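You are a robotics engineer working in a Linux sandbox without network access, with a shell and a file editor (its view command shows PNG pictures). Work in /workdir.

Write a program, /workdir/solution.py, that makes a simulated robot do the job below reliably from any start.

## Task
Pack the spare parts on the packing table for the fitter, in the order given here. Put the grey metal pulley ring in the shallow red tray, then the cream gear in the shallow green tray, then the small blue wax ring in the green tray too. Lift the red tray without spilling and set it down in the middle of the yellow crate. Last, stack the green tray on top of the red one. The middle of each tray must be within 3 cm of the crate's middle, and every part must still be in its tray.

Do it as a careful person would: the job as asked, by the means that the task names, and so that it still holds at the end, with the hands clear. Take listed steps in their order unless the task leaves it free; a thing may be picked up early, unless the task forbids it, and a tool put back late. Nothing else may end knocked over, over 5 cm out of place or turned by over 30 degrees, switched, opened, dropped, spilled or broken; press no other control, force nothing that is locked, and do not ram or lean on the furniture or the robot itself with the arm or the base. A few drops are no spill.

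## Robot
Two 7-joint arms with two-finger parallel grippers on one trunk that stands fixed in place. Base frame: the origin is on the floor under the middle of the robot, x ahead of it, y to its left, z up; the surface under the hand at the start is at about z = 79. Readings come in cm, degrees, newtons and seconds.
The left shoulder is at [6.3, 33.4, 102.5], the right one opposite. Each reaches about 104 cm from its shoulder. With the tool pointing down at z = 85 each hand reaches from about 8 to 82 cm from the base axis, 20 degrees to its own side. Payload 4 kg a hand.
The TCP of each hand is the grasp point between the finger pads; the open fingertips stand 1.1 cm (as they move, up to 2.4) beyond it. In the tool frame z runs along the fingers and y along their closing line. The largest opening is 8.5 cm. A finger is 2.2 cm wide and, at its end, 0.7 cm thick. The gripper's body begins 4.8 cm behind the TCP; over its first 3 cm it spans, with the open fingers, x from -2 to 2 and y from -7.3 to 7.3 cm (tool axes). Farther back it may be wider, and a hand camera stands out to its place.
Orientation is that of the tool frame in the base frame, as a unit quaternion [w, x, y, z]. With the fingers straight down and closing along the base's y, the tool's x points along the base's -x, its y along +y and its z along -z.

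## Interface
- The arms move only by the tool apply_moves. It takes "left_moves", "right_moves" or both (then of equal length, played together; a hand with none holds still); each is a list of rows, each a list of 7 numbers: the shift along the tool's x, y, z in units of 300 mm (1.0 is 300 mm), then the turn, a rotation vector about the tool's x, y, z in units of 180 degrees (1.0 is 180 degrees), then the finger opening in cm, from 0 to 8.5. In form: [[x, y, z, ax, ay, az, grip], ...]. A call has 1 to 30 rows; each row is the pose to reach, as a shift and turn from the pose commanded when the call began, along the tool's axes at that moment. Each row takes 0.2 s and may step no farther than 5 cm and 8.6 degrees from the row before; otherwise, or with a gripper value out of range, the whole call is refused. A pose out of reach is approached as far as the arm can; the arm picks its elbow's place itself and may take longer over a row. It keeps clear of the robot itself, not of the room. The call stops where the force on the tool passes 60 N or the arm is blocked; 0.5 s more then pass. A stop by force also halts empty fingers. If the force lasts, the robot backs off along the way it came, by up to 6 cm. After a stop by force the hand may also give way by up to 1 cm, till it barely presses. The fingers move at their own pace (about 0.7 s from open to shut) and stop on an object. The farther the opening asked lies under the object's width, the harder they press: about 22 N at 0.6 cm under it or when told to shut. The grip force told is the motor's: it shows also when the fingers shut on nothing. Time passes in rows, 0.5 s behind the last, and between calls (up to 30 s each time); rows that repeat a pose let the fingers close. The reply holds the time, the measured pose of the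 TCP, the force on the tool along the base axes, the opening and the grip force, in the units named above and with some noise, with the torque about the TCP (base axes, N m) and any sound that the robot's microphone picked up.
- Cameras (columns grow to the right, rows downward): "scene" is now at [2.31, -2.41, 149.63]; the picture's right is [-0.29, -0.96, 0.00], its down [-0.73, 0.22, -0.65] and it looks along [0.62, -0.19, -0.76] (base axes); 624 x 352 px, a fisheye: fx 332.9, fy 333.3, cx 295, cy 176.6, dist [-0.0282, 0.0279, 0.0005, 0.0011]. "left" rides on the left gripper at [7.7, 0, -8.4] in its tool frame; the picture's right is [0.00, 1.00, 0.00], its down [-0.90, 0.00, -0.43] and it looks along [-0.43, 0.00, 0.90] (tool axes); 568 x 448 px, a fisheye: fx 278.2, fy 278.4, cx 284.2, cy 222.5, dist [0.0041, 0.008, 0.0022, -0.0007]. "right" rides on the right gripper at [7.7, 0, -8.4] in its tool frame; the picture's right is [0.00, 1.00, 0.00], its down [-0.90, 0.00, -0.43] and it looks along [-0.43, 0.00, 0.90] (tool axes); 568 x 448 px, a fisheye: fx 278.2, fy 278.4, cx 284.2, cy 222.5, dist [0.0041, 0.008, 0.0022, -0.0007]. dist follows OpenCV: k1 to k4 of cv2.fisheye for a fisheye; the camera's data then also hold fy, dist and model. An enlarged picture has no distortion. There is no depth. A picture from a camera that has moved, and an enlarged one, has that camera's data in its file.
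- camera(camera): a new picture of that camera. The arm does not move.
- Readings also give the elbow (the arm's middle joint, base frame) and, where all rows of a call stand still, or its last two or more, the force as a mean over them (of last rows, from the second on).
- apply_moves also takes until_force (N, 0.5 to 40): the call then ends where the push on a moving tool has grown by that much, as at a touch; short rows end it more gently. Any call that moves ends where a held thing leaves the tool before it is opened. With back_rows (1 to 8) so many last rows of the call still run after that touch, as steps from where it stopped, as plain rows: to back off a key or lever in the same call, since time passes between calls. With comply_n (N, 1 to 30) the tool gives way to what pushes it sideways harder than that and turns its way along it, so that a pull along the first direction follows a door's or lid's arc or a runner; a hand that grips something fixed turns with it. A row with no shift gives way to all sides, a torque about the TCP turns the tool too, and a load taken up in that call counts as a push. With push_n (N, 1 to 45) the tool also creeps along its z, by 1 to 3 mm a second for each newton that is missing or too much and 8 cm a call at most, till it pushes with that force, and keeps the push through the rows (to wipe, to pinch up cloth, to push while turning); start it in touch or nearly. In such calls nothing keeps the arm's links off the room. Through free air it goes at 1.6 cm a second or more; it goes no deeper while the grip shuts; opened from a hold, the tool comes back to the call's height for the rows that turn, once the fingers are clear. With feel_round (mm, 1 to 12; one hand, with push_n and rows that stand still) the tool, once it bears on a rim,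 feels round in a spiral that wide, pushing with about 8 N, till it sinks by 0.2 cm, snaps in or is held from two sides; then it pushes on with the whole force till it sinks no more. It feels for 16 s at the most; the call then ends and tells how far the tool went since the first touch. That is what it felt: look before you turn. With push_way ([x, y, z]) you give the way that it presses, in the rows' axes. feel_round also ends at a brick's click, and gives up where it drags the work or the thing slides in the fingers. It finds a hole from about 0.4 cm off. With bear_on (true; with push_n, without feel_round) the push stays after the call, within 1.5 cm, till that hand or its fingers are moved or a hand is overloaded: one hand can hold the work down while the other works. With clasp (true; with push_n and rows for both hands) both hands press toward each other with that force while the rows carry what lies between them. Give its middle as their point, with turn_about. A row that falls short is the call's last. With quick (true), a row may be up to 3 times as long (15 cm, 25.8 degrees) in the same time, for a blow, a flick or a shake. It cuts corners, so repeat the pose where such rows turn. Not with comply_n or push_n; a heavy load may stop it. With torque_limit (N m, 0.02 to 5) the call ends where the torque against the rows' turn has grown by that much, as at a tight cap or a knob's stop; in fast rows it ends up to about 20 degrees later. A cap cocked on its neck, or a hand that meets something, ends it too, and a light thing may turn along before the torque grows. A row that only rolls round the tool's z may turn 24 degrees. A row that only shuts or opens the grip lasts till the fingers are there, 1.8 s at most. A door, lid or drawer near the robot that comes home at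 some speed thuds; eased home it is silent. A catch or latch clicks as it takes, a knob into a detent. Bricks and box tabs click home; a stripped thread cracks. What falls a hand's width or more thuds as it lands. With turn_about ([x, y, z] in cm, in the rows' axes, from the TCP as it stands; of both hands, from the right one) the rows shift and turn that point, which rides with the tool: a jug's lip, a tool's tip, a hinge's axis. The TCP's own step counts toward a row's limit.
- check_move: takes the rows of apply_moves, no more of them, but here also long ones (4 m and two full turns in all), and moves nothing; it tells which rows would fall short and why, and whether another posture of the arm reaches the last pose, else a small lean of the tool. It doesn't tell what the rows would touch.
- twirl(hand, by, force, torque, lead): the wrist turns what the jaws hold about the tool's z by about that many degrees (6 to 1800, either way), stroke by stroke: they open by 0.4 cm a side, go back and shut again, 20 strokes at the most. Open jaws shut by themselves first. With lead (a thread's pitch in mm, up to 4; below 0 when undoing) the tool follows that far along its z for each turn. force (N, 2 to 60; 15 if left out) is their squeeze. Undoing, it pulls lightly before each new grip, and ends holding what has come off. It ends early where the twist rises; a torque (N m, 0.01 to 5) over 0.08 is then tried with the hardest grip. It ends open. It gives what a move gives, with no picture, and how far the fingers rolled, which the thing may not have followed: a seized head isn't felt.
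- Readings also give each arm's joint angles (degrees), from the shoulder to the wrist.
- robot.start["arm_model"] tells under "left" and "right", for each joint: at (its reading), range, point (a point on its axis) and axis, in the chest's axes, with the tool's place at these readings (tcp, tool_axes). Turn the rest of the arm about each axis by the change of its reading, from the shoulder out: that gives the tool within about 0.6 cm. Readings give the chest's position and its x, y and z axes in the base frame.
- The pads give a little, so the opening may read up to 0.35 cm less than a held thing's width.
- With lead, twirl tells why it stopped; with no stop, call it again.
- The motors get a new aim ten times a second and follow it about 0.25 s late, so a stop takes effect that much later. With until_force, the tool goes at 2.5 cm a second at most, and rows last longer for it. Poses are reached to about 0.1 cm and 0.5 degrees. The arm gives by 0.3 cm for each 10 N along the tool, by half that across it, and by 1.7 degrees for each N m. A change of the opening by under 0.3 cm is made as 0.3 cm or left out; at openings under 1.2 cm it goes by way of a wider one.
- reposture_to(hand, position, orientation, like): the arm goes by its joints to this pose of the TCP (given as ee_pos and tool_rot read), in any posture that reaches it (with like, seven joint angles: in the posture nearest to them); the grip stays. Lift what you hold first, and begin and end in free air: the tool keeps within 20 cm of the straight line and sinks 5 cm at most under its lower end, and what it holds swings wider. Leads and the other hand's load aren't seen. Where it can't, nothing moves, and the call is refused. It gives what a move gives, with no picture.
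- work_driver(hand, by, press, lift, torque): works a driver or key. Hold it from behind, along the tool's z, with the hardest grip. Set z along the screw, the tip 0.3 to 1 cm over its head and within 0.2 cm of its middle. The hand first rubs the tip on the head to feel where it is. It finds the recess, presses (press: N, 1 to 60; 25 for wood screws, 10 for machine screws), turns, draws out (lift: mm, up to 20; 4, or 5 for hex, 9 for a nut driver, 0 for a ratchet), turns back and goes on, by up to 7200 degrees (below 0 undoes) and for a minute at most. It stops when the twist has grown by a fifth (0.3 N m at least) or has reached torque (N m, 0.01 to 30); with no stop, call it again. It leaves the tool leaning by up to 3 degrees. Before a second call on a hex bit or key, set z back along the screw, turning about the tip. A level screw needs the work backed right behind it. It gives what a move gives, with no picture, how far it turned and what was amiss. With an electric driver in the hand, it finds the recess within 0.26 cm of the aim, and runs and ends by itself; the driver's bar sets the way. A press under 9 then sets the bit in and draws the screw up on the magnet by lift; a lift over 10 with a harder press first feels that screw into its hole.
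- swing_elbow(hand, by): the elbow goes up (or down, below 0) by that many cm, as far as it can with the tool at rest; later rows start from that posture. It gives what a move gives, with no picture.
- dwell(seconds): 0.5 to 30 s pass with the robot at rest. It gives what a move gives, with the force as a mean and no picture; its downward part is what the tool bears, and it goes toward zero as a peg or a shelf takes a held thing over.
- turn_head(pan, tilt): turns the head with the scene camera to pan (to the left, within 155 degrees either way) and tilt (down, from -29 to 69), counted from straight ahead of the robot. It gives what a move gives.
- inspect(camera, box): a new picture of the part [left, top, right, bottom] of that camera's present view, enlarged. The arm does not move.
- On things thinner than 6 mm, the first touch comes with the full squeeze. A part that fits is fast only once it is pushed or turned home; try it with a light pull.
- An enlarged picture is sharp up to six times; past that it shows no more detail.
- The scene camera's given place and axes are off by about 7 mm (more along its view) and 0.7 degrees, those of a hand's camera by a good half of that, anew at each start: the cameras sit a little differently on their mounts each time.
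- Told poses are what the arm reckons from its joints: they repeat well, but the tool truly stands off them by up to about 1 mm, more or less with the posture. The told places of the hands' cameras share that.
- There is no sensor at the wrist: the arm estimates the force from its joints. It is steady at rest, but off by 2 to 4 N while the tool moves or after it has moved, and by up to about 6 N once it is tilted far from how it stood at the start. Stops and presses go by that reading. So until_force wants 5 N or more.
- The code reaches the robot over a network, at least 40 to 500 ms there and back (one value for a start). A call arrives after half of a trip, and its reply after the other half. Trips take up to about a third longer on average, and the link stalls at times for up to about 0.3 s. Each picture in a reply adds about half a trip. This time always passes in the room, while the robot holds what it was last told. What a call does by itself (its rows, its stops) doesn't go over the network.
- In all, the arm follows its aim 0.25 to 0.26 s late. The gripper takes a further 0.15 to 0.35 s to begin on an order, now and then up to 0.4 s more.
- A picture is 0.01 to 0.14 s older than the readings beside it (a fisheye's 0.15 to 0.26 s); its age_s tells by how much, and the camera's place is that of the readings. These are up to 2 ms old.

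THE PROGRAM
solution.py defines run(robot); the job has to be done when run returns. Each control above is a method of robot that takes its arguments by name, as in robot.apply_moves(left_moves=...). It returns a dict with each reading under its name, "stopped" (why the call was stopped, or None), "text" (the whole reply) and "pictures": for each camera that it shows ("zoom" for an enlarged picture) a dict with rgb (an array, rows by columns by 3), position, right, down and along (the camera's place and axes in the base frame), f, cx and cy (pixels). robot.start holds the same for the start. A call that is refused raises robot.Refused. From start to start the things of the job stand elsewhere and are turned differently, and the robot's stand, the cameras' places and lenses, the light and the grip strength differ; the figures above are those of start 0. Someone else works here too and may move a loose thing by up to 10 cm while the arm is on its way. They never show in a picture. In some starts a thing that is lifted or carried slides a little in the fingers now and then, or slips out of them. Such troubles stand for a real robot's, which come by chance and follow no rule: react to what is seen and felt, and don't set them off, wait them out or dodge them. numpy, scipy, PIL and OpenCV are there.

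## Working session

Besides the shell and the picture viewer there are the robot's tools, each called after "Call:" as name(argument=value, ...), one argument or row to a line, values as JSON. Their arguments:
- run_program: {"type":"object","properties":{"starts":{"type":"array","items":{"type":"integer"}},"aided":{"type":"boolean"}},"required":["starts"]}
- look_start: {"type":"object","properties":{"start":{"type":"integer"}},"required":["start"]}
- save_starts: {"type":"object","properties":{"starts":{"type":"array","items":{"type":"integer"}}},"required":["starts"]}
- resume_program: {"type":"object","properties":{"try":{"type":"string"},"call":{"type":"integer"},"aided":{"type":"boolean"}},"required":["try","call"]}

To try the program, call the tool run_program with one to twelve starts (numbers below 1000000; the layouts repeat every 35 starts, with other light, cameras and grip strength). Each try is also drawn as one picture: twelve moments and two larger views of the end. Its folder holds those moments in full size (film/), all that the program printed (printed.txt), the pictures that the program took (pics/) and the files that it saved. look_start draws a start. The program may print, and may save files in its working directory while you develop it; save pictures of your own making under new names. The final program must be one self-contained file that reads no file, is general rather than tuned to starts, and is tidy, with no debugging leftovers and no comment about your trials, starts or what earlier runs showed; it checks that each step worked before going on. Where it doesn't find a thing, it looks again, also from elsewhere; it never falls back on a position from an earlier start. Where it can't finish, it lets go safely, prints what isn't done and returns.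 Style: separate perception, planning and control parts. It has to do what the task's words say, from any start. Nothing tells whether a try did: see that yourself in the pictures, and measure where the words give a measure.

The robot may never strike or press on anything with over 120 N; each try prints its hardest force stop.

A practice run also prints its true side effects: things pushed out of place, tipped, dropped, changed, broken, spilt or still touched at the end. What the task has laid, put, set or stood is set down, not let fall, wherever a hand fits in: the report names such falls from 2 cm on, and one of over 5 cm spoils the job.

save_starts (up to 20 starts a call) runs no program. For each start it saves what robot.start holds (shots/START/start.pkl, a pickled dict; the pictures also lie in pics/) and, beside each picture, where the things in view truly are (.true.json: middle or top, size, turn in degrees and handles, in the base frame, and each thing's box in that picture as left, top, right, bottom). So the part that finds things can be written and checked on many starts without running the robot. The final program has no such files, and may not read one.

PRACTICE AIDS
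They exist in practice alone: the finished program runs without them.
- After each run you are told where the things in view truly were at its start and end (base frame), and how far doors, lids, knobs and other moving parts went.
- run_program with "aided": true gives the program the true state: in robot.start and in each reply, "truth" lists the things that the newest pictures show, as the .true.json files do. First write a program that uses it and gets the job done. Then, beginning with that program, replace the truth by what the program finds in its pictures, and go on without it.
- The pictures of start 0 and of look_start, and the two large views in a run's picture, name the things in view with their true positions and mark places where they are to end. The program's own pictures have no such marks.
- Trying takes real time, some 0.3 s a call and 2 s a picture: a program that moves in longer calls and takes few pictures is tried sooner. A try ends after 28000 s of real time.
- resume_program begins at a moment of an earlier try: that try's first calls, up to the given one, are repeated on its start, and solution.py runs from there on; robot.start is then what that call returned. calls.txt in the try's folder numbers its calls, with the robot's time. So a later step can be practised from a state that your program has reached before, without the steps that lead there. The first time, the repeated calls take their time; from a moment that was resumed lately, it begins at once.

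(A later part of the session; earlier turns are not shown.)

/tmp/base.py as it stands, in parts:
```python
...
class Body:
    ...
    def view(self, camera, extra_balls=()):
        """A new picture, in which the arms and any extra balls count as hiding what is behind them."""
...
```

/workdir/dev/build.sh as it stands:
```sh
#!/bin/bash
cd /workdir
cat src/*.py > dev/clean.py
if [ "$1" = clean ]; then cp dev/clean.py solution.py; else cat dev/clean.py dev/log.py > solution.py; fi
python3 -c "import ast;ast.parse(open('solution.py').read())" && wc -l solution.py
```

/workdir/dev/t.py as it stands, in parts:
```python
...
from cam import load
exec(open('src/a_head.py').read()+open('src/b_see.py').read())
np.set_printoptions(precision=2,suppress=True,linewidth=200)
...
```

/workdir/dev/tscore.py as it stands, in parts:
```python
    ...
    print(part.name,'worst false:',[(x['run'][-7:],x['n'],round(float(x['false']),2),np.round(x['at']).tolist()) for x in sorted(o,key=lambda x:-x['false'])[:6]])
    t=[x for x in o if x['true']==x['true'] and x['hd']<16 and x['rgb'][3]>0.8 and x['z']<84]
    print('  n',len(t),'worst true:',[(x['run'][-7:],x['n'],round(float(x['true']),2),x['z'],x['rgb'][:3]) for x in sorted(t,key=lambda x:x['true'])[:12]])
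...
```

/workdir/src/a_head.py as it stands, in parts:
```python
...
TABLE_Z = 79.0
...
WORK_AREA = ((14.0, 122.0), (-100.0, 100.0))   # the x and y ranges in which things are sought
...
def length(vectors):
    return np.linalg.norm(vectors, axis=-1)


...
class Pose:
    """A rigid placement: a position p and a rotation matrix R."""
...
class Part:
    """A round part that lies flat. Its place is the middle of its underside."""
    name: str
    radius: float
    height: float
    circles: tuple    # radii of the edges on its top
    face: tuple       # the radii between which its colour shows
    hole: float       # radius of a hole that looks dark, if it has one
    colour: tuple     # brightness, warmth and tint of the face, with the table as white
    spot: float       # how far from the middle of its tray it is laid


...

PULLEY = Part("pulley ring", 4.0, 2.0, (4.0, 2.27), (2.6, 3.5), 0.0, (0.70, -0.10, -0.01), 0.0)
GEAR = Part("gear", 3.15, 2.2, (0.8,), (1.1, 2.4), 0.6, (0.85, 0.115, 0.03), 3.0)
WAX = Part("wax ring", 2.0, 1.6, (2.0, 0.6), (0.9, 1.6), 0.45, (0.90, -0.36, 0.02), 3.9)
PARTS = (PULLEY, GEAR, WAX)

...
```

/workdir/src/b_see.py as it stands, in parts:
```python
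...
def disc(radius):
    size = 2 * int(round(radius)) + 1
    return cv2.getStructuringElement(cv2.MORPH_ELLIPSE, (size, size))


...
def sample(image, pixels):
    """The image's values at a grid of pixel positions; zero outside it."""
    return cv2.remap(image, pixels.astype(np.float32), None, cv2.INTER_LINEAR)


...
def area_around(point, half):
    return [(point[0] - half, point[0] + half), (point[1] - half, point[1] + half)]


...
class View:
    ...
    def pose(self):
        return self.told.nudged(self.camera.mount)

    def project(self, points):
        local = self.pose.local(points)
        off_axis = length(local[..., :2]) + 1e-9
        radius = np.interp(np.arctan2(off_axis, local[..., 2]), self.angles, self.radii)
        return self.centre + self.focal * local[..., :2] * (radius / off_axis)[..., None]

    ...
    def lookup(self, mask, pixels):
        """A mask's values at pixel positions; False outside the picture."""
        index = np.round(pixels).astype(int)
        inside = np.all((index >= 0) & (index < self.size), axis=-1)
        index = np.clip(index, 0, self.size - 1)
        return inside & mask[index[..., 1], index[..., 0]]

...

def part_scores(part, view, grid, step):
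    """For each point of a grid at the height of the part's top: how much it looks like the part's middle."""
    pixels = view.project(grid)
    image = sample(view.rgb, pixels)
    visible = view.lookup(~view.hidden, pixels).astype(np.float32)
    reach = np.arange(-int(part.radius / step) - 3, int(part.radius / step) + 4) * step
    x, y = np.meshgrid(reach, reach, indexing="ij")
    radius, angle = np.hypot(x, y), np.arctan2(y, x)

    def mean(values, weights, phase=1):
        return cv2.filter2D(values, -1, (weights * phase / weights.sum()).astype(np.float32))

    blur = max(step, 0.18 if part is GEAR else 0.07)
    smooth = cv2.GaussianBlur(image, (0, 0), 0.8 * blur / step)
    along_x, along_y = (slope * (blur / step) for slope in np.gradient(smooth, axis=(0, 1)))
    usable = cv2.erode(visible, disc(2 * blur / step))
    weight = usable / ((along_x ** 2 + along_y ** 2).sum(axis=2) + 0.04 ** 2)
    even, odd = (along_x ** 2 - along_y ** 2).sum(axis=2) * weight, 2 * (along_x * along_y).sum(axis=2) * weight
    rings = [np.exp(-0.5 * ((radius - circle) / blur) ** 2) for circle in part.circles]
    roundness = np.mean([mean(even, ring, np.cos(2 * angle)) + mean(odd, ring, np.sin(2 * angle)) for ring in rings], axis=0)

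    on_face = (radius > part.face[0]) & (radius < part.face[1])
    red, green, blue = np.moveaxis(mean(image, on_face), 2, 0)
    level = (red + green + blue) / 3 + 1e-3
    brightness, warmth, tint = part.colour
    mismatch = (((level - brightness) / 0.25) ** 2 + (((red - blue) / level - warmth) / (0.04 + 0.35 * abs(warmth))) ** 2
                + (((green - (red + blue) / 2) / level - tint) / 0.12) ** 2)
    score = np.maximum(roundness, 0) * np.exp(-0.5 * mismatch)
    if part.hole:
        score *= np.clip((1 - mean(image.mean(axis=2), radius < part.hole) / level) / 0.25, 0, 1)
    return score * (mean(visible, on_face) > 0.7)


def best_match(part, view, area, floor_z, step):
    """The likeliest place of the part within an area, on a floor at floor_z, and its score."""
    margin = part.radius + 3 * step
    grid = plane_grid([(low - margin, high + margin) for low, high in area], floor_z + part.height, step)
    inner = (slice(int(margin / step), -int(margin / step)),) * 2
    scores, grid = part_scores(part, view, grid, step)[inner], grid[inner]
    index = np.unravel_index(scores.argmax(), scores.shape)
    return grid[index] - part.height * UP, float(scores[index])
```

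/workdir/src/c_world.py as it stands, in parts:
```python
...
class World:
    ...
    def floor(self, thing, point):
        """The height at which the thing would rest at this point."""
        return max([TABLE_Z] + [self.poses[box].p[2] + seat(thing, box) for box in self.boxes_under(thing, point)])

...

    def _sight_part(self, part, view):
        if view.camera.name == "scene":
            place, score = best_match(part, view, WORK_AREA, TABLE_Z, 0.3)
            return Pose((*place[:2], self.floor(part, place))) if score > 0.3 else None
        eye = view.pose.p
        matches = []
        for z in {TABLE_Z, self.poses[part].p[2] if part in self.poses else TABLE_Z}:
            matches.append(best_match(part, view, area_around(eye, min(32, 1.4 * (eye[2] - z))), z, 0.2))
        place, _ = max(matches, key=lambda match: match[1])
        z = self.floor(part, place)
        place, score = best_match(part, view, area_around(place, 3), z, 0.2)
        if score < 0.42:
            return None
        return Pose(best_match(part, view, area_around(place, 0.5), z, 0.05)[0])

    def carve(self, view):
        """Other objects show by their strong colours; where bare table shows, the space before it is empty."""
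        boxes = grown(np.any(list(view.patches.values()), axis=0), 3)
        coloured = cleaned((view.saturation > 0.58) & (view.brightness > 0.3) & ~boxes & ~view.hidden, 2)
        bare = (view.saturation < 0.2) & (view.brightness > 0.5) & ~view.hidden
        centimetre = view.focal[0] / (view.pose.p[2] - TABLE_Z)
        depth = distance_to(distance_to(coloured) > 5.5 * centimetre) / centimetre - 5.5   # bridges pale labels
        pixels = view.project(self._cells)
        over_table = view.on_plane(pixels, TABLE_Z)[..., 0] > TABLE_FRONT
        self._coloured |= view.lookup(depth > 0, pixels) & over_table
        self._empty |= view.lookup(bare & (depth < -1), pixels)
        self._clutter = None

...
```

```bash
cd /workdir && python3 - <<'EOF'
p='src/a_head.py'; s=open(p).read()
s=s.replace("""    hole: float       # radius of a hole that looks dark, if it has one
    colour: tuple     # brightness, warmth and tint of the face, with the table as white
""","""    hole: float       # radius of its middle, which looks darker
    colour: tuple     # brightness, warmth and tint of the face, with the table as white
    sheen: float      # how much the warmth varies with what is mirrored in the face
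    least: float      # the score that a match needs from close by
""")
s=s.replace("""PULLEY = Part("pulley ring", 4.0, 2.0, (4.0, 2.27), (2.6, 3.5), 0.0, (0.70, -0.10, -0.01), 0.0)
GEAR = Part("gear", 3.15, 2.2, (0.8,), (1.1, 2.4), 0.6, (0.85, 0.115, 0.03), 3.0)
WAX = Part("wax ring", 2.0, 1.6, (2.0, 0.6), (0.9, 1.6), 0.45, (0.90, -0.36, 0.02), 3.9)
""","""PULLEY = Part("pulley ring", 4.0, 2.0, (4.0, 2.27), (2.6, 3.5), 2.0, (0.70, -0.07, -0.01), 0.12, 0.44, 0.0)
GEAR = Part("gear", 3.15, 2.2, (0.8,), (1.1, 2.4), 0.6, (0.82, 0.125, 0.035), 0.08, 0.56, 3.0)
WAX = Part("wax ring", 2.0, 1.6, (2.0, 0.6), (0.9, 1.6), 0.45, (0.90, -0.37, 0.02), 0.15, 0.48, 3.9)
""")
open(p,'w').write(s)
p='src/b_see.py'; s=open(p).read()
a=s.index("def part_scores"); b=s.index("def best_match")
s=s[:a]+'''def part_scores(part, view, grid, step):
    """For each point of a grid at the height of the part's top: how much it looks like the part's middle."""
    pixels = view.project(grid)
    image = sample(view.rgb, pixels)
    visible = view.lookup(~view.hidden, pixels).astype(np.float32)
    reach = np.arange(-int(part.radius / step) - 3, int(part.radius / step) + 4) * step
    x, y = np.meshgrid(reach, reach, indexing="ij")
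    radius, angle = np.hypot(x, y), np.arctan2(y, x)

    def mean(values, weights, phase=1):
        return cv2.filter2D(values, -1, (weights * phase / weights.sum()).astype(np.float32))

    blur = max(step, 0.18 if part is GEAR else 0.07)
    smooth = cv2.GaussianBlur(image, (0, 0), 0.8 * blur / step)
    along_x, along_y = (slope * (blur / step) for slope in np.gradient(smooth, axis=(0, 1)))
    usable = cv2.erode(visible, disc(2 * blur / step))
    weight = usable / ((along_x ** 2 + along_y ** 2).sum(axis=2) + 0.03 ** 2)
    even, odd = (along_x ** 2 - along_y ** 2).sum(axis=2) * weight, 2 * (along_x * along_y).sum(axis=2) * weight
    rings = [np.exp(-0.5 * ((radius - circle) / blur) ** 2) for circle in part.circles]
    roundness = sum(mean(even, ring, np.cos(2 * angle)) + mean(odd, ring, np.sin(2 * angle)) for ring in rings)

    on_face = (radius > part.face[0]) & (radius < part.face[1])
    red, green, blue = np.moveaxis(mean(image, on_face), 2, 0)
    level = (red + green + blue) / 3 + 1e-3
    colour = np.stack([level, (red - blue) / level, (green - (red + blue) / 2) / level], axis=-1)
    likeness = np.exp(-0.5 * length((colour - part.colour) / (0.25, part.sheen, 0.12)) ** 2)
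    hollow = np.clip((1 - mean(image.mean(axis=2), radius < part.hole) / level) / 0.25, 0, 1)
    return np.maximum(roundness, 0) / len(rings) * likeness * hollow * (mean(visible, on_face) > 0.7)


'''+s[b:]
open(p,'w').write(s)
p='src/c_world.py'; s=open(p).read()
a=s.index("    def _sight_part"); b=s.index("    def carve")
s=s[:a]+'''    def _sight_part(self, part, view):
        """The head's camera gives a hint only. For a hand's camera, a weak match will do where it was expected."""
        if view.camera.name == "scene":
            place, score = best_match(part, view, WORK_AREA, TABLE_Z, 0.3)
            return Pose((*place[:2], self.floor(part, place))) if score > 0.3 else None
        eye, expected = view.pose.p, self.poses.get(part)
        matches = [best_match(part, view, area_around(eye, min(32, 1.4 * (eye[2] - z))), z, 0.2)
                   for z in {TABLE_Z, expected.p[2] if expected else TABLE_Z}]
        options = [(max(matches, key=lambda match: match[1])[0], 3.0, part.least)]
        if expected:
            options.append((expected.p, 1.0, 0.6 * part.least))
        for near, span, least in options:
            z = self.floor(part, near)
            place, score = best_match(part, view, area_around(near, span), z, 0.2)
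            if score > least:
                return Pose(best_match(part, view, area_around(place, 0.5), z, 0.05)[0])
        return None

'''+s[b:]
open(p,'w').write(s)
EOF
dev/build.sh; sed -i "s/and x\['z'\]<84\]/and x['z']<79.6]/" dev/tscore.py; python3 dev/tscore.py runs/016_* | sed 's/np.float64//g'; cat dev/tparts.py
```

```text
1498 solution.py
pulley ring worst false: [('start21', 39, 0.42, [57.0, -24.0, 81.0]), ('start21', 39, 0.4, [57.0, -25.0, 81.0]), ('start34', 55, 0.3, [31.0, -20.0, 81.0]), ('start27', 48, 0.3, [36.0, -40.0, 81.0]), ('start34', 55, 0.29, [31.0, -20.0, 81.0]), ('start24', 36, 0.29, [34.0, -25.0, 81.0])]
  n 72 worst true: [('start26', 24, 0.18, 79.0, (0.68, -0.08, -0.01)), ('start30', 31, 0.34, 79.0, (0.59, 0.05, 0.01)), ('start30', 35, 0.39, 79.0, (0.62, 0.03, 0.01)), ('start34', 22, 0.49, 79.0, (0.78, -0.08, -0.01)), ('start34', 26, 0.49, 79.0, (0.78, -0.08, -0.01)), ('start26', 26, 0.53, 79.0, (0.73, -0.09, -0.01)), ('start29', 22, 0.53, 79.0, (0.74, -0.11, -0.02)), ('start29', 31, 0.55, 79.0, (0.75, -0.11, -0.01)), ('start26', 22, 0.55, 79.0, (0.72, -0.09, -0.01)), ('start24', 21, 0.55, 79.0, (0.81, -0.1, -0.01)), ('start14', 21, 0.55, 79.0, (0.79, -0.1, -0.01)), ('start23', 23, 0.56, 79.0, (0.75, -0.09, -0.01))]
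  colour percentiles [[0.59, 0.67, 0.73, 0.82, 0.84], [-0.11, -0.11, -0.09, -0.06, 0.05], [-0.02, -0.02, -0.01, -0.01, 0.01]]
gear worst false: [('start21', 115, 0.47, [61.0, -28.0, 81.0]), ('start27', 23, 0.45, [116.0, 18.0, 81.0]), ('start33', 52, 0.41, [45.0, 4.0, 81.0]), ('start33', 131, 0.38, [70.0, 13.0, 81.0]), ('start28', 50, 0.38, [37.0, -14.0, 81.0]), ('start14', 120, 0.36, [33.0, 2.0, 81.0])]
  n 81 worst true: [('start24', 102, 0.82, (79.4), (0.7, 0.12, 0.05)), ('start21', 51, 0.83, (79.4), (0.84, 0.13, 0.04)), ('start33', 114, 0.84, (79.4), (0.76, 0.12, 0.04)), ('start27', 36, 0.86, 79.0, (0.81, 0.14, 0.03)), ('start21', 37, 0.86, 79.0, (0.81, 0.13, 0.03)), ('start34', 43, 0.86, 79.0, (0.82, 0.1, 0.02)), ('start28', 36, 0.86, 79.0, (0.82, 0.13, 0.03)), ('start33', 76, 0.87, (79.4), (0.75, 0.11, 0.04)), ('start27', 48, 0.87, (79.4), (0.8, 0.14, 0.04)), ('start24', 62, 0.87, (79.4), (0.77, 0.12, 0.03)), ('start29', 58, 0.87, (79.4), (0.83, 0.13, 0.04)), ('start27', 103, 0.87, (79.4), (0.81, 0.14, 0.04))]
  colour percentiles [[0.67, 0.68, 0.78, 0.82, 0.84], [0.1, 0.11, 0.13, 0.15, 0.16], [0.02, 0.03, 0.04, 0.05, 0.06]]
wax ring worst false: [('start33', 27, 0.32, [89.0, 7.0, 81.0]), ('start27', 36, 0.3, [101.0, -24.0, 81.0]), ('start28', 36, 0.29, [95.0, -23.0, 81.0]), ('start27', 38, 0.28, [100.0, -17.0, 81.0]), ('start14', 38, 0.28, [99.0, -3.0, 81.0]), ('start27', 21, 0.28, [88.0, -1.0, 81.0])]
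  n 56 worst true: [('start33', 66, 0.72, 79.0, (0.82, -0.39, 0.02)), ('start14', 50, 0.81, 79.0, (0.85, -0.36, 0.02)), ('start21', 51, 0.81, 79.0, (0.98, -0.37, 0.02)), ('start30', 68, 0.81, 79.0, (0.84, -0.38, 0.02)), ('start23', 54, 0.81, 79.0, (0.87, -0.38, 0.02)), ('start21', 53, 0.82, 79.0, (0.91, -0.38, 0.02)), ('start14', 52, 0.83, 79.0, (0.86, -0.37, 0.02)), ('start28', 52, 0.83, 79.0, (0.87, -0.39, 0.03)), ('start24', 52, 0.83, 79.0, (0.87, -0.36, 0.02)), ('start33', 64, 0.83, 79.0, (0.85, -0.38, 0.02)), ('start34', 59, 0.83, 79.0, (0.95, -0.37, 0.02)), ('start34', 57, 0.83, 79.0, (0.89, -0.36, 0.02))]
  colour percentiles [[0.82, 0.85, 0.91, 0.96, 1.0], [-0.39, -0.39, -0.38, -0.36, -0.33], [0.02, 0.02, 0.02, 0.03, 0.03]]
import sys; sys.path.insert(0,'dev')
from tsee import *
E={}; CO={}; tb=0
for s in range(80):
    d=start(s); T=truths(s)
    for cn,pic in d['pictures'].items():
        v=View(Camera(cn),pic,limbs(d,cn))
        for p in PARTS:
            step=0.3 if cn=='scene' else 0.2
            area=WORK_AREA if cn=='scene' else area_around(v.pose.p,35)
            t=time.time()
            g=plane_grid(area,79+p.height,step); sc=part_scores(p,v,g,step); tb+=time.time()-t
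            dist=length(g[...,:2]-T[KEY[p]][0])
            a=np.linspace(0,6.28,12); ring=np.c_[T[KEY[p]][0][0]+p.radius*np.cos(a),T[KEY[p]][0][1]+p.radius*np.sin(a),0*a+81]
            vis=v.shows(ring).all() and not v.lookup(v.patches[CRATE],v.project(ring)).any() and dist.min()<1 and (cn=='scene' or length(ring[0,:2]-v.pose.p[:2])<30)
            if vis: E.setdefault((cn=='scene',p.name,'true'),[]).append((sc[dist<4].max(),s))
            if vis:
                c=g[np.unravel_index(np.where(dist<4,sc,0).argmax(),sc.shape)]; r=length(g-c); im=sample(v.rgb,v.project(g))
                m=im[(r>p.face[0])&(r<p.face[1])].mean(0); l=m.mean(); CO.setdefault((cn=='scene',p.name),[]).append((l,(m[0]-m[2])/l,(m[1]-(m[0]+m[2])/2)/l))
            f=np.where(dist>5,sc,0); i=np.unravel_index(f.argmax(),f.shape)
            E.setdefault((cn=='scene',p.name,'false'),[]).append((f.max(),s,*g[i][:2]))
for k,v in sorted(E.items()):
    v=np.array(sorted(v,reverse=k[2]=='false')); print(k,len(v),np.percentile(v[:,0],[0,5,50,95,100]), v[:4].round(2).tolist())
print(tb/720)
for k,v in CO.items(): print(k,np.percentile(v,[0,10,50,90,100],axis=0).T.round(2).tolist())
```

```bash
cd /workdir && grep -h -o "" /dev/null; for f in runs/*/printed.txt; do g=$(grep -h -E "^(The |!! The )" $f | sort | uniq -c | tr -s ' ' | tr '\n' ';'); [ -n "$g" ] && echo "$(dirname $f | cut -d/ -f2): $g"; done | cut -c1-200; grep -h -B1 "left the tool" runs/*/dev.txt runs/*/printed.txt | cut -c1-170
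```

```text
014_start1:  1 The pulley ring: something has been moved.;
014_start10:  1 The wax ring: something has been moved.;
014_start14:  8 The gear: there is no room to take it.;
014_start15:  1 The wax ring: it slipped out of the fingers.;
014_start17:  1 The gear: something has been moved.;
014_start5:  1 The gear: something has been moved.;
015_start14:  8 The gear: there is no room to take it.;
016_start26:  1 The pulley ring: something has been moved.;
016_start29:  1 The pulley ring: it slipped out of the fingers.;
016_start30:  4 The pulley ring: it does not show from over it.;
#28 t62.6 L rows 1 -> [52.31 33.63 80.65] h180 tilt0 roll 3 (model -1) w 7.80 gf 35 F [2.2, -0.9, 4.4]   q [ -5  38  -5 102   5  40  -3] HELD [0.09 0.03 0.65] tilt 0
#29 t65.7 L rows 15 -> [58.35 45.13 87.42] h-163 tilt0 roll 5 (model 4) w 0.00 gf 6 F [-1.3, 0.6, 1.9] STOP ['stopped in row 11 (left hand): the held thing left the tool;
!! pulley ring: stopped in row 11 (left hand): the held thing left the tool; the commanded pose is now the measured one
--
#37 t79.6 L rows 1 -> [56.68 39.45 80.63] h-105 tilt0 roll 59 (model 68) w 7.72 gf 36 F [-1.3, 0.2, 2.7]   q [ -1  43  11  92 -10  47 -59] HELD [0.05 0.01 0.63] tilt 0
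#38 t81.7 L rows 14 -> [57.76 42.11 87.59] h-113 tilt0 roll 51 (model 57) w 2.76 gf 0 F [-1.9, -0.1, 1.2] STOP ['stopped in row 7 (left hand): the held thing left the too
!! pulley ring: stopped in row 7 (left hand): the held thing left the tool; the commanded pose is now the measured one
--
#55 t142.1 R rows 1 -> [ 31.91 -49.49  81.6 ] h105 tilt0 roll -52 (model -43) w 3.99 gf 38 F [0.2, -0.3, 1.1]   q [-40  25 -10 130   9  26 -52] 
#56 t144.3 R rows 17 -> [ 33.53 -51.13  88.6 ] h103 tilt0 roll -49 (model -44) w 2.64 gf 2 F [0.2, 0.8, 1.4] STOP ['stopped in row 7 (right hand): the held thing left the
--
#26 t61.1 L rows 1 -> [74.42 41.09 80.61] h180 tilt0 roll -12 (model -7) w 7.75 gf 26 F [-0.1, -0.6, 0.9]   q [ -2  66  16  38 -14  77  12] 
#27 t62.6 L rows 19 -> [74.24 41.13 87.5 ] h180 tilt0 roll -12 (model -7) w 5.59 gf 2 F [-1.1, 0.9, -1.2] STOP ['stopped in row 6 (left hand): the held thing left the too
--
#50 t118.6 R rows 1 -> [ 73.3  -48.41  81.28] h-75 tilt10 roll 107 (model 129) w 6.32 gf 22 F [0.6, 0.3, 0.7]  
#51 t121.7 R rows 20 -> [ 58.16 -55.06  88.29] h-101 tilt10 roll 90 (model 112) w 4.35 gf 2 F [1.2, 1.1, 0.3] STOP ['stopped in row 12 (right hand): the held thing left t
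gear: stopped in row 12 (right hand): the held thing left the tool; the commanded pose is now the measured one
--
#38 t78.8 R rows 1 -> [ 73.86 -70.27  81.42] h135 tilt30 roll -21 (model -20) w 6.36 gf 38 F [-0.6, 2.1, -0.3]  
#39 t80.2 R rows 15 -> [ 73.83 -70.24  88.48] h135 tilt30 roll -20 (model -20) w 5.07 gf 1 F [-1.6, 1.2, -1.8] STOP ['stopped in row 5 (right hand): the held thing left t
gear: stopped in row 5 (right hand): the held thing left the tool; the commanded pose is now the measured one
--
#39 t101.6 R rows 1 -> [ 72.45 -38.78  81.06] h165 tilt0 roll -7 (model -10) w 6.31 gf 31 F [0.4, -0.1, 0.4]  
#40 t103.7 R rows 21 -> [ 72.2  -39.12  88.09] h165 tilt0 roll -7 (model -10) w 3.00 gf 2 F [0.1, 0.1, 0.9] STOP ['stopped in row 6 (right hand): the held thing left the 
gear: stopped in row 6 (right hand): the held thing left the tool; the commanded pose is now the measured one
--
#48 t119.6 R rows 1 -> [ 74.07 -38.39  81.18] h180 tilt0 roll 6 (model 4) w 6.31 gf 30 F [0.7, -2.0, -0.1]  
#49 t121.7 R rows 22 -> [ 74.04 -38.36  88.09] h180 tilt0 roll 6 (model 4) w 1.25 gf 0 F [-0.5, -0.1, -0.9] STOP ['stopped in row 5 (right hand): the held thing left the 
gear: stopped in row 5 (right hand): the held thing left the tool; the commanded pose is now the measured one
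--
pulley ring: stopped in row 11 (left hand): the held thing left the tool; the commanded pose is now the measured one
pulley ring: stopped in row 7 (left hand): the held thing left the tool; the commanded pose is now the measured one
```

Call:
run_program(
  starts=[100,101,102,103,104,105,106,107,108,109,110,111],
  aided=true,
)

```text
start 100: the program ran to its end; ended at 276 s after 160 calls; force stops 0; side effects: none; picture: runs/017_start100/film.png
truly, at the start (base frame, cm): bare pulley middle [70.7, 31.2, 80.0], turned 59.0 degrees; failed sample tray top [30.3, 62.0, 79.4], turned -90.0 degrees; nylon change gear middle [67.2, -17.4, 80.1], turned 179.0 degrees; passed sample tray top [44.4, -36.9, 79.4], turned -90.0 degrees; wax ring middle [30.3, -31.6, 79.8], turned 150.0 degrees; failed sample tray middle [30.3, 62.0, 80.7], turned -90.0 degrees; steamed yarn crate top [38.7, 24.1, 79.4], turned -108.0 degrees; passed sample tray middle [44.4, -36.9, 80.7], turned -90.0 degrees; steamed yarn crate middle [38.7, 24.1, 84.0], turned -108.0 degrees
truly, at the end (base frame, cm): bare pulley middle [36.8, 18.8, 80.8], turned 84.0 degrees; failed sample tray top [38.7, 24.2, 79.8], turned -108.0 degrees; nylon change gear middle [37.8, 21.4, 84.4], turned 113.0 degrees; passed sample tray top [38.7, 24.3, 83.3], turned -108.0 degrees; wax ring middle [39.7, 28.0, 84.1], turned 72.0 degrees; failed sample tray middle [38.7, 24.2, 81.1], turned -108.0 degrees; steamed yarn crate top [38.7, 24.1, 79.4], turned -108.0 degrees; passed sample tray middle [38.7, 24.3, 84.6], turned -108.0 degrees; steamed yarn crate middle [38.7, 24.1, 84.0], turned -108.0 degrees; cartridge fuse middle [63.0, 46.6, 79.5], turned -90.0 degrees
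The pulley ring: something has been moved.

start 101: the program ran to its end; ended at 279 s after 161 calls; force stops 0; side effects: none; picture: runs/017_start101/film.png
truly, at the start (base frame, cm): bare pulley middle [87.9, 35.1, 80.0], turned 168.0 degrees; failed sample tray top [38.0, 42.7, 79.4], turned -90.0 degrees; nylon change gear middle [39.6, -35.6, 80.1], turned 14.0 degrees; passed sample tray top [52.4, -36.3, 79.4], turned -90.0 degrees; wax ring middle [29.7, -32.2, 79.8], turned -149.0 degrees; failed sample tray middle [38.0, 42.7, 80.7], turned -90.0 degrees; steamed yarn crate top [49.6, 2.9, 79.4], turned 25.0 degrees; passed sample tray middle [52.4, -36.3, 80.7], turned -90.0 degrees; steamed yarn crate middle [49.6, 2.9, 84.0], turned 25.0 degrees
truly, at the end (base frame, cm): bare pulley middle [49.4, 2.6, 80.8], turned 58.0 degrees; failed sample tray top [49.4, 2.8, 79.8], turned -155.0 degrees; nylon change gear middle [52.2, 3.8, 84.4], turned 83.0 degrees; passed sample tray top [49.3, 2.7, 83.3], turned 25.0 degrees; wax ring middle [45.8, 0.9, 84.1], turned -47.0 degrees; failed sample tray middle [49.4, 2.8, 81.1], turned -155.0 degrees; steamed yarn crate top [49.6, 2.9, 79.4], turned 25.0 degrees; passed sample tray middle [49.3, 2.7, 84.6], turned 25.0 degrees; cartridge fuse middle [63.0, 48.1, 79.5], turned -90.0 degrees
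The wax ring: the fingers did not close on it as they should.

start 102: the program ran to its end; ended at 239 s after 134 calls; force stops 0; side effects: none; picture: runs/017_start102/film.png
truly, at the start (base frame, cm): bare pulley middle [58.0, 16.1, 80.0], turned -74.0 degrees; failed sample tray top [36.8, 26.1, 79.4], turned -90.0 degrees; nylon change gear middle [74.2, -70.6, 80.1], turned 44.0 degrees; passed sample tray top [54.4, -52.0, 79.4], turned -90.0 degrees; wax ring middle [33.2, -47.6, 79.8], turned 87.0 degrees; failed sample tray middle [36.8, 26.1, 80.7], turned -90.0 degrees; steamed yarn crate top [50.7, -18.9, 79.4], turned 0.0 degrees; passed sample tray middle [54.4, -52.0, 80.7], turned -90.0 degrees; steamed yarn crate middle [50.7, -18.9, 84.0], turned 0.0 degrees
truly, at the end (base frame, cm): bare pulley middle [51.0, -18.9, 80.8], turned -149.0 degrees; failed sample tray top [51.1, -18.8, 79.8], turned 180.0 degrees; nylon change gear middle [54.0, -18.9, 84.4], turned 134.0 degrees; passed sample tray top [51.0, -18.9, 83.3], turned 0.0 degrees; wax ring middle [46.9, -19.0, 84.1], turned 87.0 degrees; failed sample tray middle [51.1, -18.8, 81.1], turned 180.0 degrees; steamed yarn crate top [50.7, -18.9, 79.4], turned 0.0 degrees; passed sample tray middle [51.0, -18.9, 84.6], turned 0.0 degrees

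start 103: the program ran to its end; ended at 260 s after 135 calls; force stops 0; side effects: none; picture: runs/017_start103/film.png
truly, at the start (base frame, cm): bare pulley middle [66.6, 44.3, 80.0], turned 131.0 degrees; failed sample tray top [47.9, 69.0, 79.4], turned -90.0 degrees; nylon change gear middle [42.5, -11.0, 80.1], turned -4.0 degrees; passed sample tray top [40.3, -31.1, 79.4], turned -90.0 degrees; wax ring middle [25.3, -21.5, 79.8], turned 79.0 degrees; failed sample tray middle [47.9, 69.0, 80.7], turned -90.0 degrees; steamed yarn crate top [46.3, 16.4, 79.4], turned 23.0 degrees; passed sample tray middle [40.3, -31.1, 80.7], turned -90.0 degrees; steamed yarn crate middle [46.3, 16.4, 84.0], turned 23.0 degrees
truly, at the end (base frame, cm): bare pulley middle [46.5, 16.2, 80.8], turned 94.0 degrees; failed sample tray top [46.5, 16.4, 79.8], turned -156.0 degrees; nylon change gear middle [43.9, 15.3, 84.4], turned 79.0 degrees; passed sample tray top [46.6, 16.4, 83.3], turned 24.0 degrees; wax ring middle [50.3, 18.0, 84.1], turned 88.0 degrees; failed sample tray middle [46.5, 16.4, 81.1], turned -156.0 degrees; steamed yarn crate top [46.3, 16.4, 79.4], turned 23.0 degrees; passed sample tray middle [46.6, 16.4, 84.6], turned 24.0 degrees; cartridge fuse middle [63.0, 54.9, 79.5], turned -90.0 degrees

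start 104: the program ran to its end; ended at 236 s after 140 calls; force stops 0; side effects: none; picture: runs/017_start104/film.png
truly, at the start (base frame, cm): bare pulley middle [75.5, 29.7, 80.0], turned 90.0 degrees; failed sample tray top [36.7, 47.5, 79.4], turned -90.0 degrees; nylon change gear middle [75.9, -39.3, 80.1], turned 166.0 degrees; passed sample tray top [37.2, -43.4, 79.4], turned -90.0 degrees; wax ring middle [30.8, -18.1, 79.8], turned 167.0 degrees; failed sample tray middle [36.7, 47.5, 80.7], turned -90.0 degrees; steamed yarn crate top [53.8, 2.9, 79.4], turned 94.0 degrees; passed sample tray middle [37.2, -43.4, 80.7], turned -90.0 degrees; steamed yarn crate middle [53.8, 2.9, 84.0], turned 94.0 degrees; cartridge fuse middle [68.0, 35.4, 79.5], turned -90.0 degrees
truly, at the end (base frame, cm): bare pulley middle [53.8, 3.1, 80.8], turned 127.0 degrees; failed sample tray top [53.9, 3.0, 79.8], turned -86.0 degrees; nylon change gear middle [54.2, 0.1, 84.4], turned 155.0 degrees; passed sample tray top [54.0, 3.2, 83.3], turned -86.0 degrees; wax ring middle [53.6, 7.2, 84.1], turned 141.0 degrees; failed sample tray middle [53.9, 3.0, 81.1], turned -86.0 degrees; steamed yarn crate top [53.8, 2.9, 79.4], turned 94.0 degrees; passed sample tray middle [54.0, 3.2, 84.6], turned -86.0 degrees

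start 105: the program ran to its end; ended at 286 s after 145 calls; force stops 0; side effects: none; picture: runs/017_start105/film.png
truly, at the start (base frame, cm): bare pulley middle [63.2, 38.1, 80.0], turned -25.0 degrees; failed sample tray top [37.5, 33.0, 79.4], turned -90.0 degrees; nylon change gear middle [75.7, -44.0, 80.1], turned -37.0 degrees; passed sample tray top [37.9, -60.0, 79.4], turned -90.0 degrees; wax ring middle [31.0, -38.3, 79.8], turned -72.0 degrees; failed sample tray middle [37.5, 33.0, 80.7], turned -90.0 degrees; steamed yarn crate top [43.5, -9.2, 79.4], turned 57.0 degrees; passed sample tray middle [37.9, -60.0, 80.7], turned -90.0 degrees; steamed yarn crate middle [43.5, -9.2, 84.0], turned 57.0 degrees; rust yarn ball middle [82.9, 8.5, 83.9]; cartridge fuse middle [63.0, 26.5, 79.5], turned -90.0 degrees; rust yarn ball middle [85.5, -10.1, 83.9]
truly, at the end (base frame, cm): bare pulley middle [43.5, -9.7, 80.8], turned -58.0 degrees; failed sample tray top [43.4, -9.6, 79.8], turned -124.0 degrees; nylon change gear middle [45.0, -7.1, 84.4], turned -101.0 degrees; passed sample tray top [43.3, -9.5, 83.3], turned -124.0 degrees; wax ring middle [41.2, -12.8, 84.1], turned -150.0 degrees; failed sample tray middle [43.4, -9.6, 81.1], turned -124.0 degrees; steamed yarn crate top [43.5, -9.2, 79.4], turned 56.0 degrees; passed sample tray middle [43.3, -9.5, 84.6], turned -124.0 degrees

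start 106: the program ran to its end; ended at 222 s after 127 calls; force stops 0; side effects: none; picture: runs/017_start106/film.png
truly, at the start (base frame, cm): bare pulley middle [51.8, 28.9, 80.0], turned -133.0 degrees; failed sample tray top [51.1, 53.0, 79.4], turned -90.0 degrees; nylon change gear middle [50.9, -37.0, 80.1], turned -152.0 degrees; passed sample tray top [57.2, -58.5, 79.4], turned -90.0 degrees; wax ring middle [58.3, -37.7, 79.8], turned 88.0 degrees; failed sample tray middle [51.1, 53.0, 80.7], turned -90.0 degrees; steamed yarn crate top [62.0, -6.0, 79.4], turned 167.0 degrees; passed sample tray middle [57.2, -58.5, 80.7], turned -90.0 degrees; steamed yarn crate middle [62.0, -6.0, 84.0], turned 167.0 degrees
truly, at the end (base frame, cm): bare pulley middle [62.2, -6.2, 80.8], turned 154.0 degrees; failed sample tray top [62.3, -6.0, 79.8], turned 167.0 degrees; nylon change gear middle [59.5, -5.3, 84.4], turned -105.0 degrees; passed sample tray top [62.4, -6.0, 83.3], turned -13.0 degrees; wax ring middle [66.1, -6.9, 84.1], turned 136.0 degrees; failed sample tray middle [62.3, -6.0, 81.1], turned 167.0 degrees; steamed yarn crate top [62.0, -6.0, 79.4], turned 167.0 degrees; passed sample tray middle [62.4, -6.0, 84.6], turned -13.0 degrees

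start 107: the program ran to its end; ended at 242 s after 143 calls; force stops 0; side effects: none; picture: runs/017_start107/film.png
truly, at the start (base frame, cm): bare pulley middle [52.4, 33.8, 80.0], turned -6.0 degrees; failed sample tray top [61.0, 55.3, 79.4], turned -90.0 degrees; nylon change gear middle [52.4, -43.9, 80.1], turned 108.0 degrees; passed sample tray top [68.0, -48.5, 79.4], turned -90.0 degrees; wax ring middle [40.0, -38.3, 79.8], turned -29.0 degrees; failed sample tray middle [61.0, 55.3, 80.7], turned -90.0 degrees; steamed yarn crate top [49.2, -2.5, 79.4], turned 86.0 degrees; passed sample tray middle [68.0, -48.5, 80.7], turned -90.0 degrees; steamed yarn crate middle [49.2, -2.5, 84.0], turned 86.0 degrees
truly, at the end (base frame, cm): bare pulley middle [48.9, -2.8, 80.8], turned 5.0 degrees; failed sample tray top [48.9, -2.8, 79.8], turned -95.0 degrees; nylon change gear middle [49.1, 0.2, 84.4], turned 88.0 degrees; passed sample tray top [48.9, -2.8, 83.3], turned -95.0 degrees; wax ring middle [48.4, -6.6, 84.1], turned -58.0 degrees; failed sample tray middle [48.9, -2.8, 81.1], turned -95.0 degrees; steamed yarn crate top [49.2, -2.5, 79.4], turned 86.0 degrees; passed sample tray middle [48.9, -2.8, 84.6], turned -95.0 degrees

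start 108: the program ran to its end; ended at 281 s after 154 calls; force stops 0; side effects: none; picture: runs/017_start108/film.png
truly, at the start (base frame, cm): bare pulley middle [71.9, 33.6, 80.0], turned 130.0 degrees; failed sample tray top [28.6, 54.5, 79.4], turned -90.0 degrees; nylon change gear middle [71.4, -18.3, 80.1], turned 120.0 degrees; passed sample tray top [38.1, -26.4, 79.4], turned -90.0 degrees; wax ring middle [53.4, -19.1, 79.8], turned 35.0 degrees; failed sample tray middle [28.6, 54.5, 80.7], turned -90.0 degrees; steamed yarn crate top [39.7, 9.1, 79.4], turned -167.0 degrees; passed sample tray middle [38.1, -26.4, 80.7], turned -90.0 degrees; steamed yarn crate middle [39.7, 9.1, 84.0], turned -167.0 degrees; cartridge fuse middle [63.0, 56.9, 79.5], turned -90.0 degrees
truly, at the end (base frame, cm): bare pulley middle [39.7, 9.2, 80.8], turned 88.0 degrees; failed sample tray top [39.7, 9.1, 79.8], turned -167.0 degrees; nylon change gear middle [36.7, 8.5, 84.4], turned -62.0 degrees; passed sample tray top [39.6, 9.0, 83.3], turned 13.0 degrees; wax ring middle [43.3, 10.0, 84.1], turned 144.0 degrees; failed sample tray middle [39.7, 9.1, 81.1], turned -167.0 degrees; steamed yarn crate top [39.7, 9.1, 79.4], turned -167.0 degrees; passed sample tray middle [39.6, 9.0, 84.6], turned 13.0 degrees; cartridge fuse middle [63.0, 56.9, 79.5], turned -90.0 degrees
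The gear: it slipped out of the fingers.
The wax ring: the fingers did not close on it as they should.

start 109: the program ran to its end; ended at 281 s after 133 calls; force stops 0; side effects: none; picture: runs/017_start109/film.png
truly, at the start (base frame, cm): bare pulley middle [90.0, 26.0, 80.0], turned -58.0 degrees; failed sample tray top [43.7, 60.8, 79.4], turned -90.0 degrees; nylon change gear middle [52.7, -47.0, 80.1], turned -24.0 degrees; passed sample tray top [39.3, -52.0, 79.4], turned -90.0 degrees; wax ring middle [49.4, -19.0, 79.8], turned -151.0 degrees; failed sample tray middle [43.7, 60.8, 80.7], turned -90.0 degrees; steamed yarn crate top [48.8, 15.6, 79.4], turned -163.0 degrees; passed sample tray middle [39.3, -52.0, 80.7], turned -90.0 degrees
truly, at the end (base frame, cm): bare pulley middle [49.1, 15.3, 80.8], turned -115.0 degrees; failed sample tray top [49.1, 15.3, 79.8], turned -163.0 degrees; nylon change gear middle [52.2, 16.2, 84.4], turned 53.0 degrees; passed sample tray top [49.3, 15.2, 83.3], turned 17.0 degrees; wax ring middle [45.4, 14.2, 84.1], turned -104.0 degrees; failed sample tray middle [49.1, 15.3, 81.1], turned -163.0 degrees; steamed yarn crate top [48.8, 15.6, 79.4], turned -163.0 degrees; passed sample tray middle [49.3, 15.2, 84.6], turned 17.0 degrees
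The pulley ring: something has been moved.

start 110: the program ran to its end; ended at 244 s after 130 calls; force stops 0; side effects: none; picture: runs/017_start110/film.png
truly, at the start (base frame, cm): bare pulley middle [85.6, 28.8, 80.0], turned 35.0 degrees; failed sample tray top [47.1, 43.7, 79.4], turned -90.0 degrees; nylon change gear middle [87.0, -40.3, 80.1], turned -66.0 degrees; passed sample tray top [55.9, -64.0, 79.4], turned -90.0 degrees; wax ring middle [59.3, -45.9, 79.8], turned -180.0 degrees; failed sample tray middle [47.1, 43.7, 80.7], turned -90.0 degrees; steamed yarn crate top [48.1, -12.7, 79.4], turned 10.0 degrees; passed sample tray middle [55.9, -64.0, 80.7], turned -90.0 degrees; steamed yarn crate middle [48.1, -12.7, 84.0], turned 10.0 degrees
truly, at the end (base frame, cm): bare pulley middle [48.1, -13.2, 80.8], turned -30.0 degrees; failed sample tray top [48.1, -13.0, 79.8], turned -170.0 degrees; nylon change gear middle [51.1, -12.6, 84.4], turned 4.0 degrees; passed sample tray top [48.1, -13.0, 83.3], turned 10.0 degrees; wax ring middle [44.3, -13.7, 84.1], turned -109.0 degrees; failed sample tray middle [48.1, -13.0, 81.1], turned -170.0 degrees; steamed yarn crate top [48.1, -12.7, 79.4], turned 10.0 degrees; passed sample tray middle [48.1, -13.0, 84.6], turned 10.0 degrees

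start 111: the program ran to its end; ended at 232 s after 128 calls; force stops 0; side effects: none; picture: runs/017_start111/film.png
truly, at the start (base frame, cm): bare pulley middle [73.5, 30.0, 80.0], turned 101.0 degrees; failed sample tray top [52.2, 42.3, 79.4], turned -90.0 degrees; nylon change gear middle [69.4, -48.4, 80.1], turned 33.0 degrees; passed sample tray top [50.8, -49.5, 79.4], turned -90.0 degrees; wax ring middle [26.0, -36.6, 79.8], turned -54.0 degrees; failed sample tray middle [52.2, 42.3, 80.7], turned -90.0 degrees; steamed yarn crate top [53.0, -9.1, 79.4], turned -5.0 degrees; passed sample tray middle [50.8, -49.5, 80.7], turned -90.0 degrees; steamed yarn crate middle [53.0, -9.1, 84.0], turned -5.0 degrees; rust yarn ball middle [82.9, 13.5, 83.9]; rust yarn ball middle [85.5, -5.1, 83.9]
truly, at the end (base frame, cm): bare pulley middle [53.2, -9.2, 80.8], turned 22.0 degrees; failed sample tray top [53.2, -9.0, 79.8], turned 176.0 degrees; nylon change gear middle [50.4, -8.8, 84.4], turned 135.0 degrees; passed sample tray top [53.3, -9.1, 83.3], turned -4.0 degrees; wax ring middle [57.3, -9.4, 84.1], turned -24.0 degrees; failed sample tray middle [53.2, -9.0, 81.1], turned 176.0 degrees; steamed yarn crate top [53.0, -9.1, 79.4], turned -5.0 degrees; passed sample tray middle [53.3, -9.1, 84.6], turned -4.0 degrees
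```

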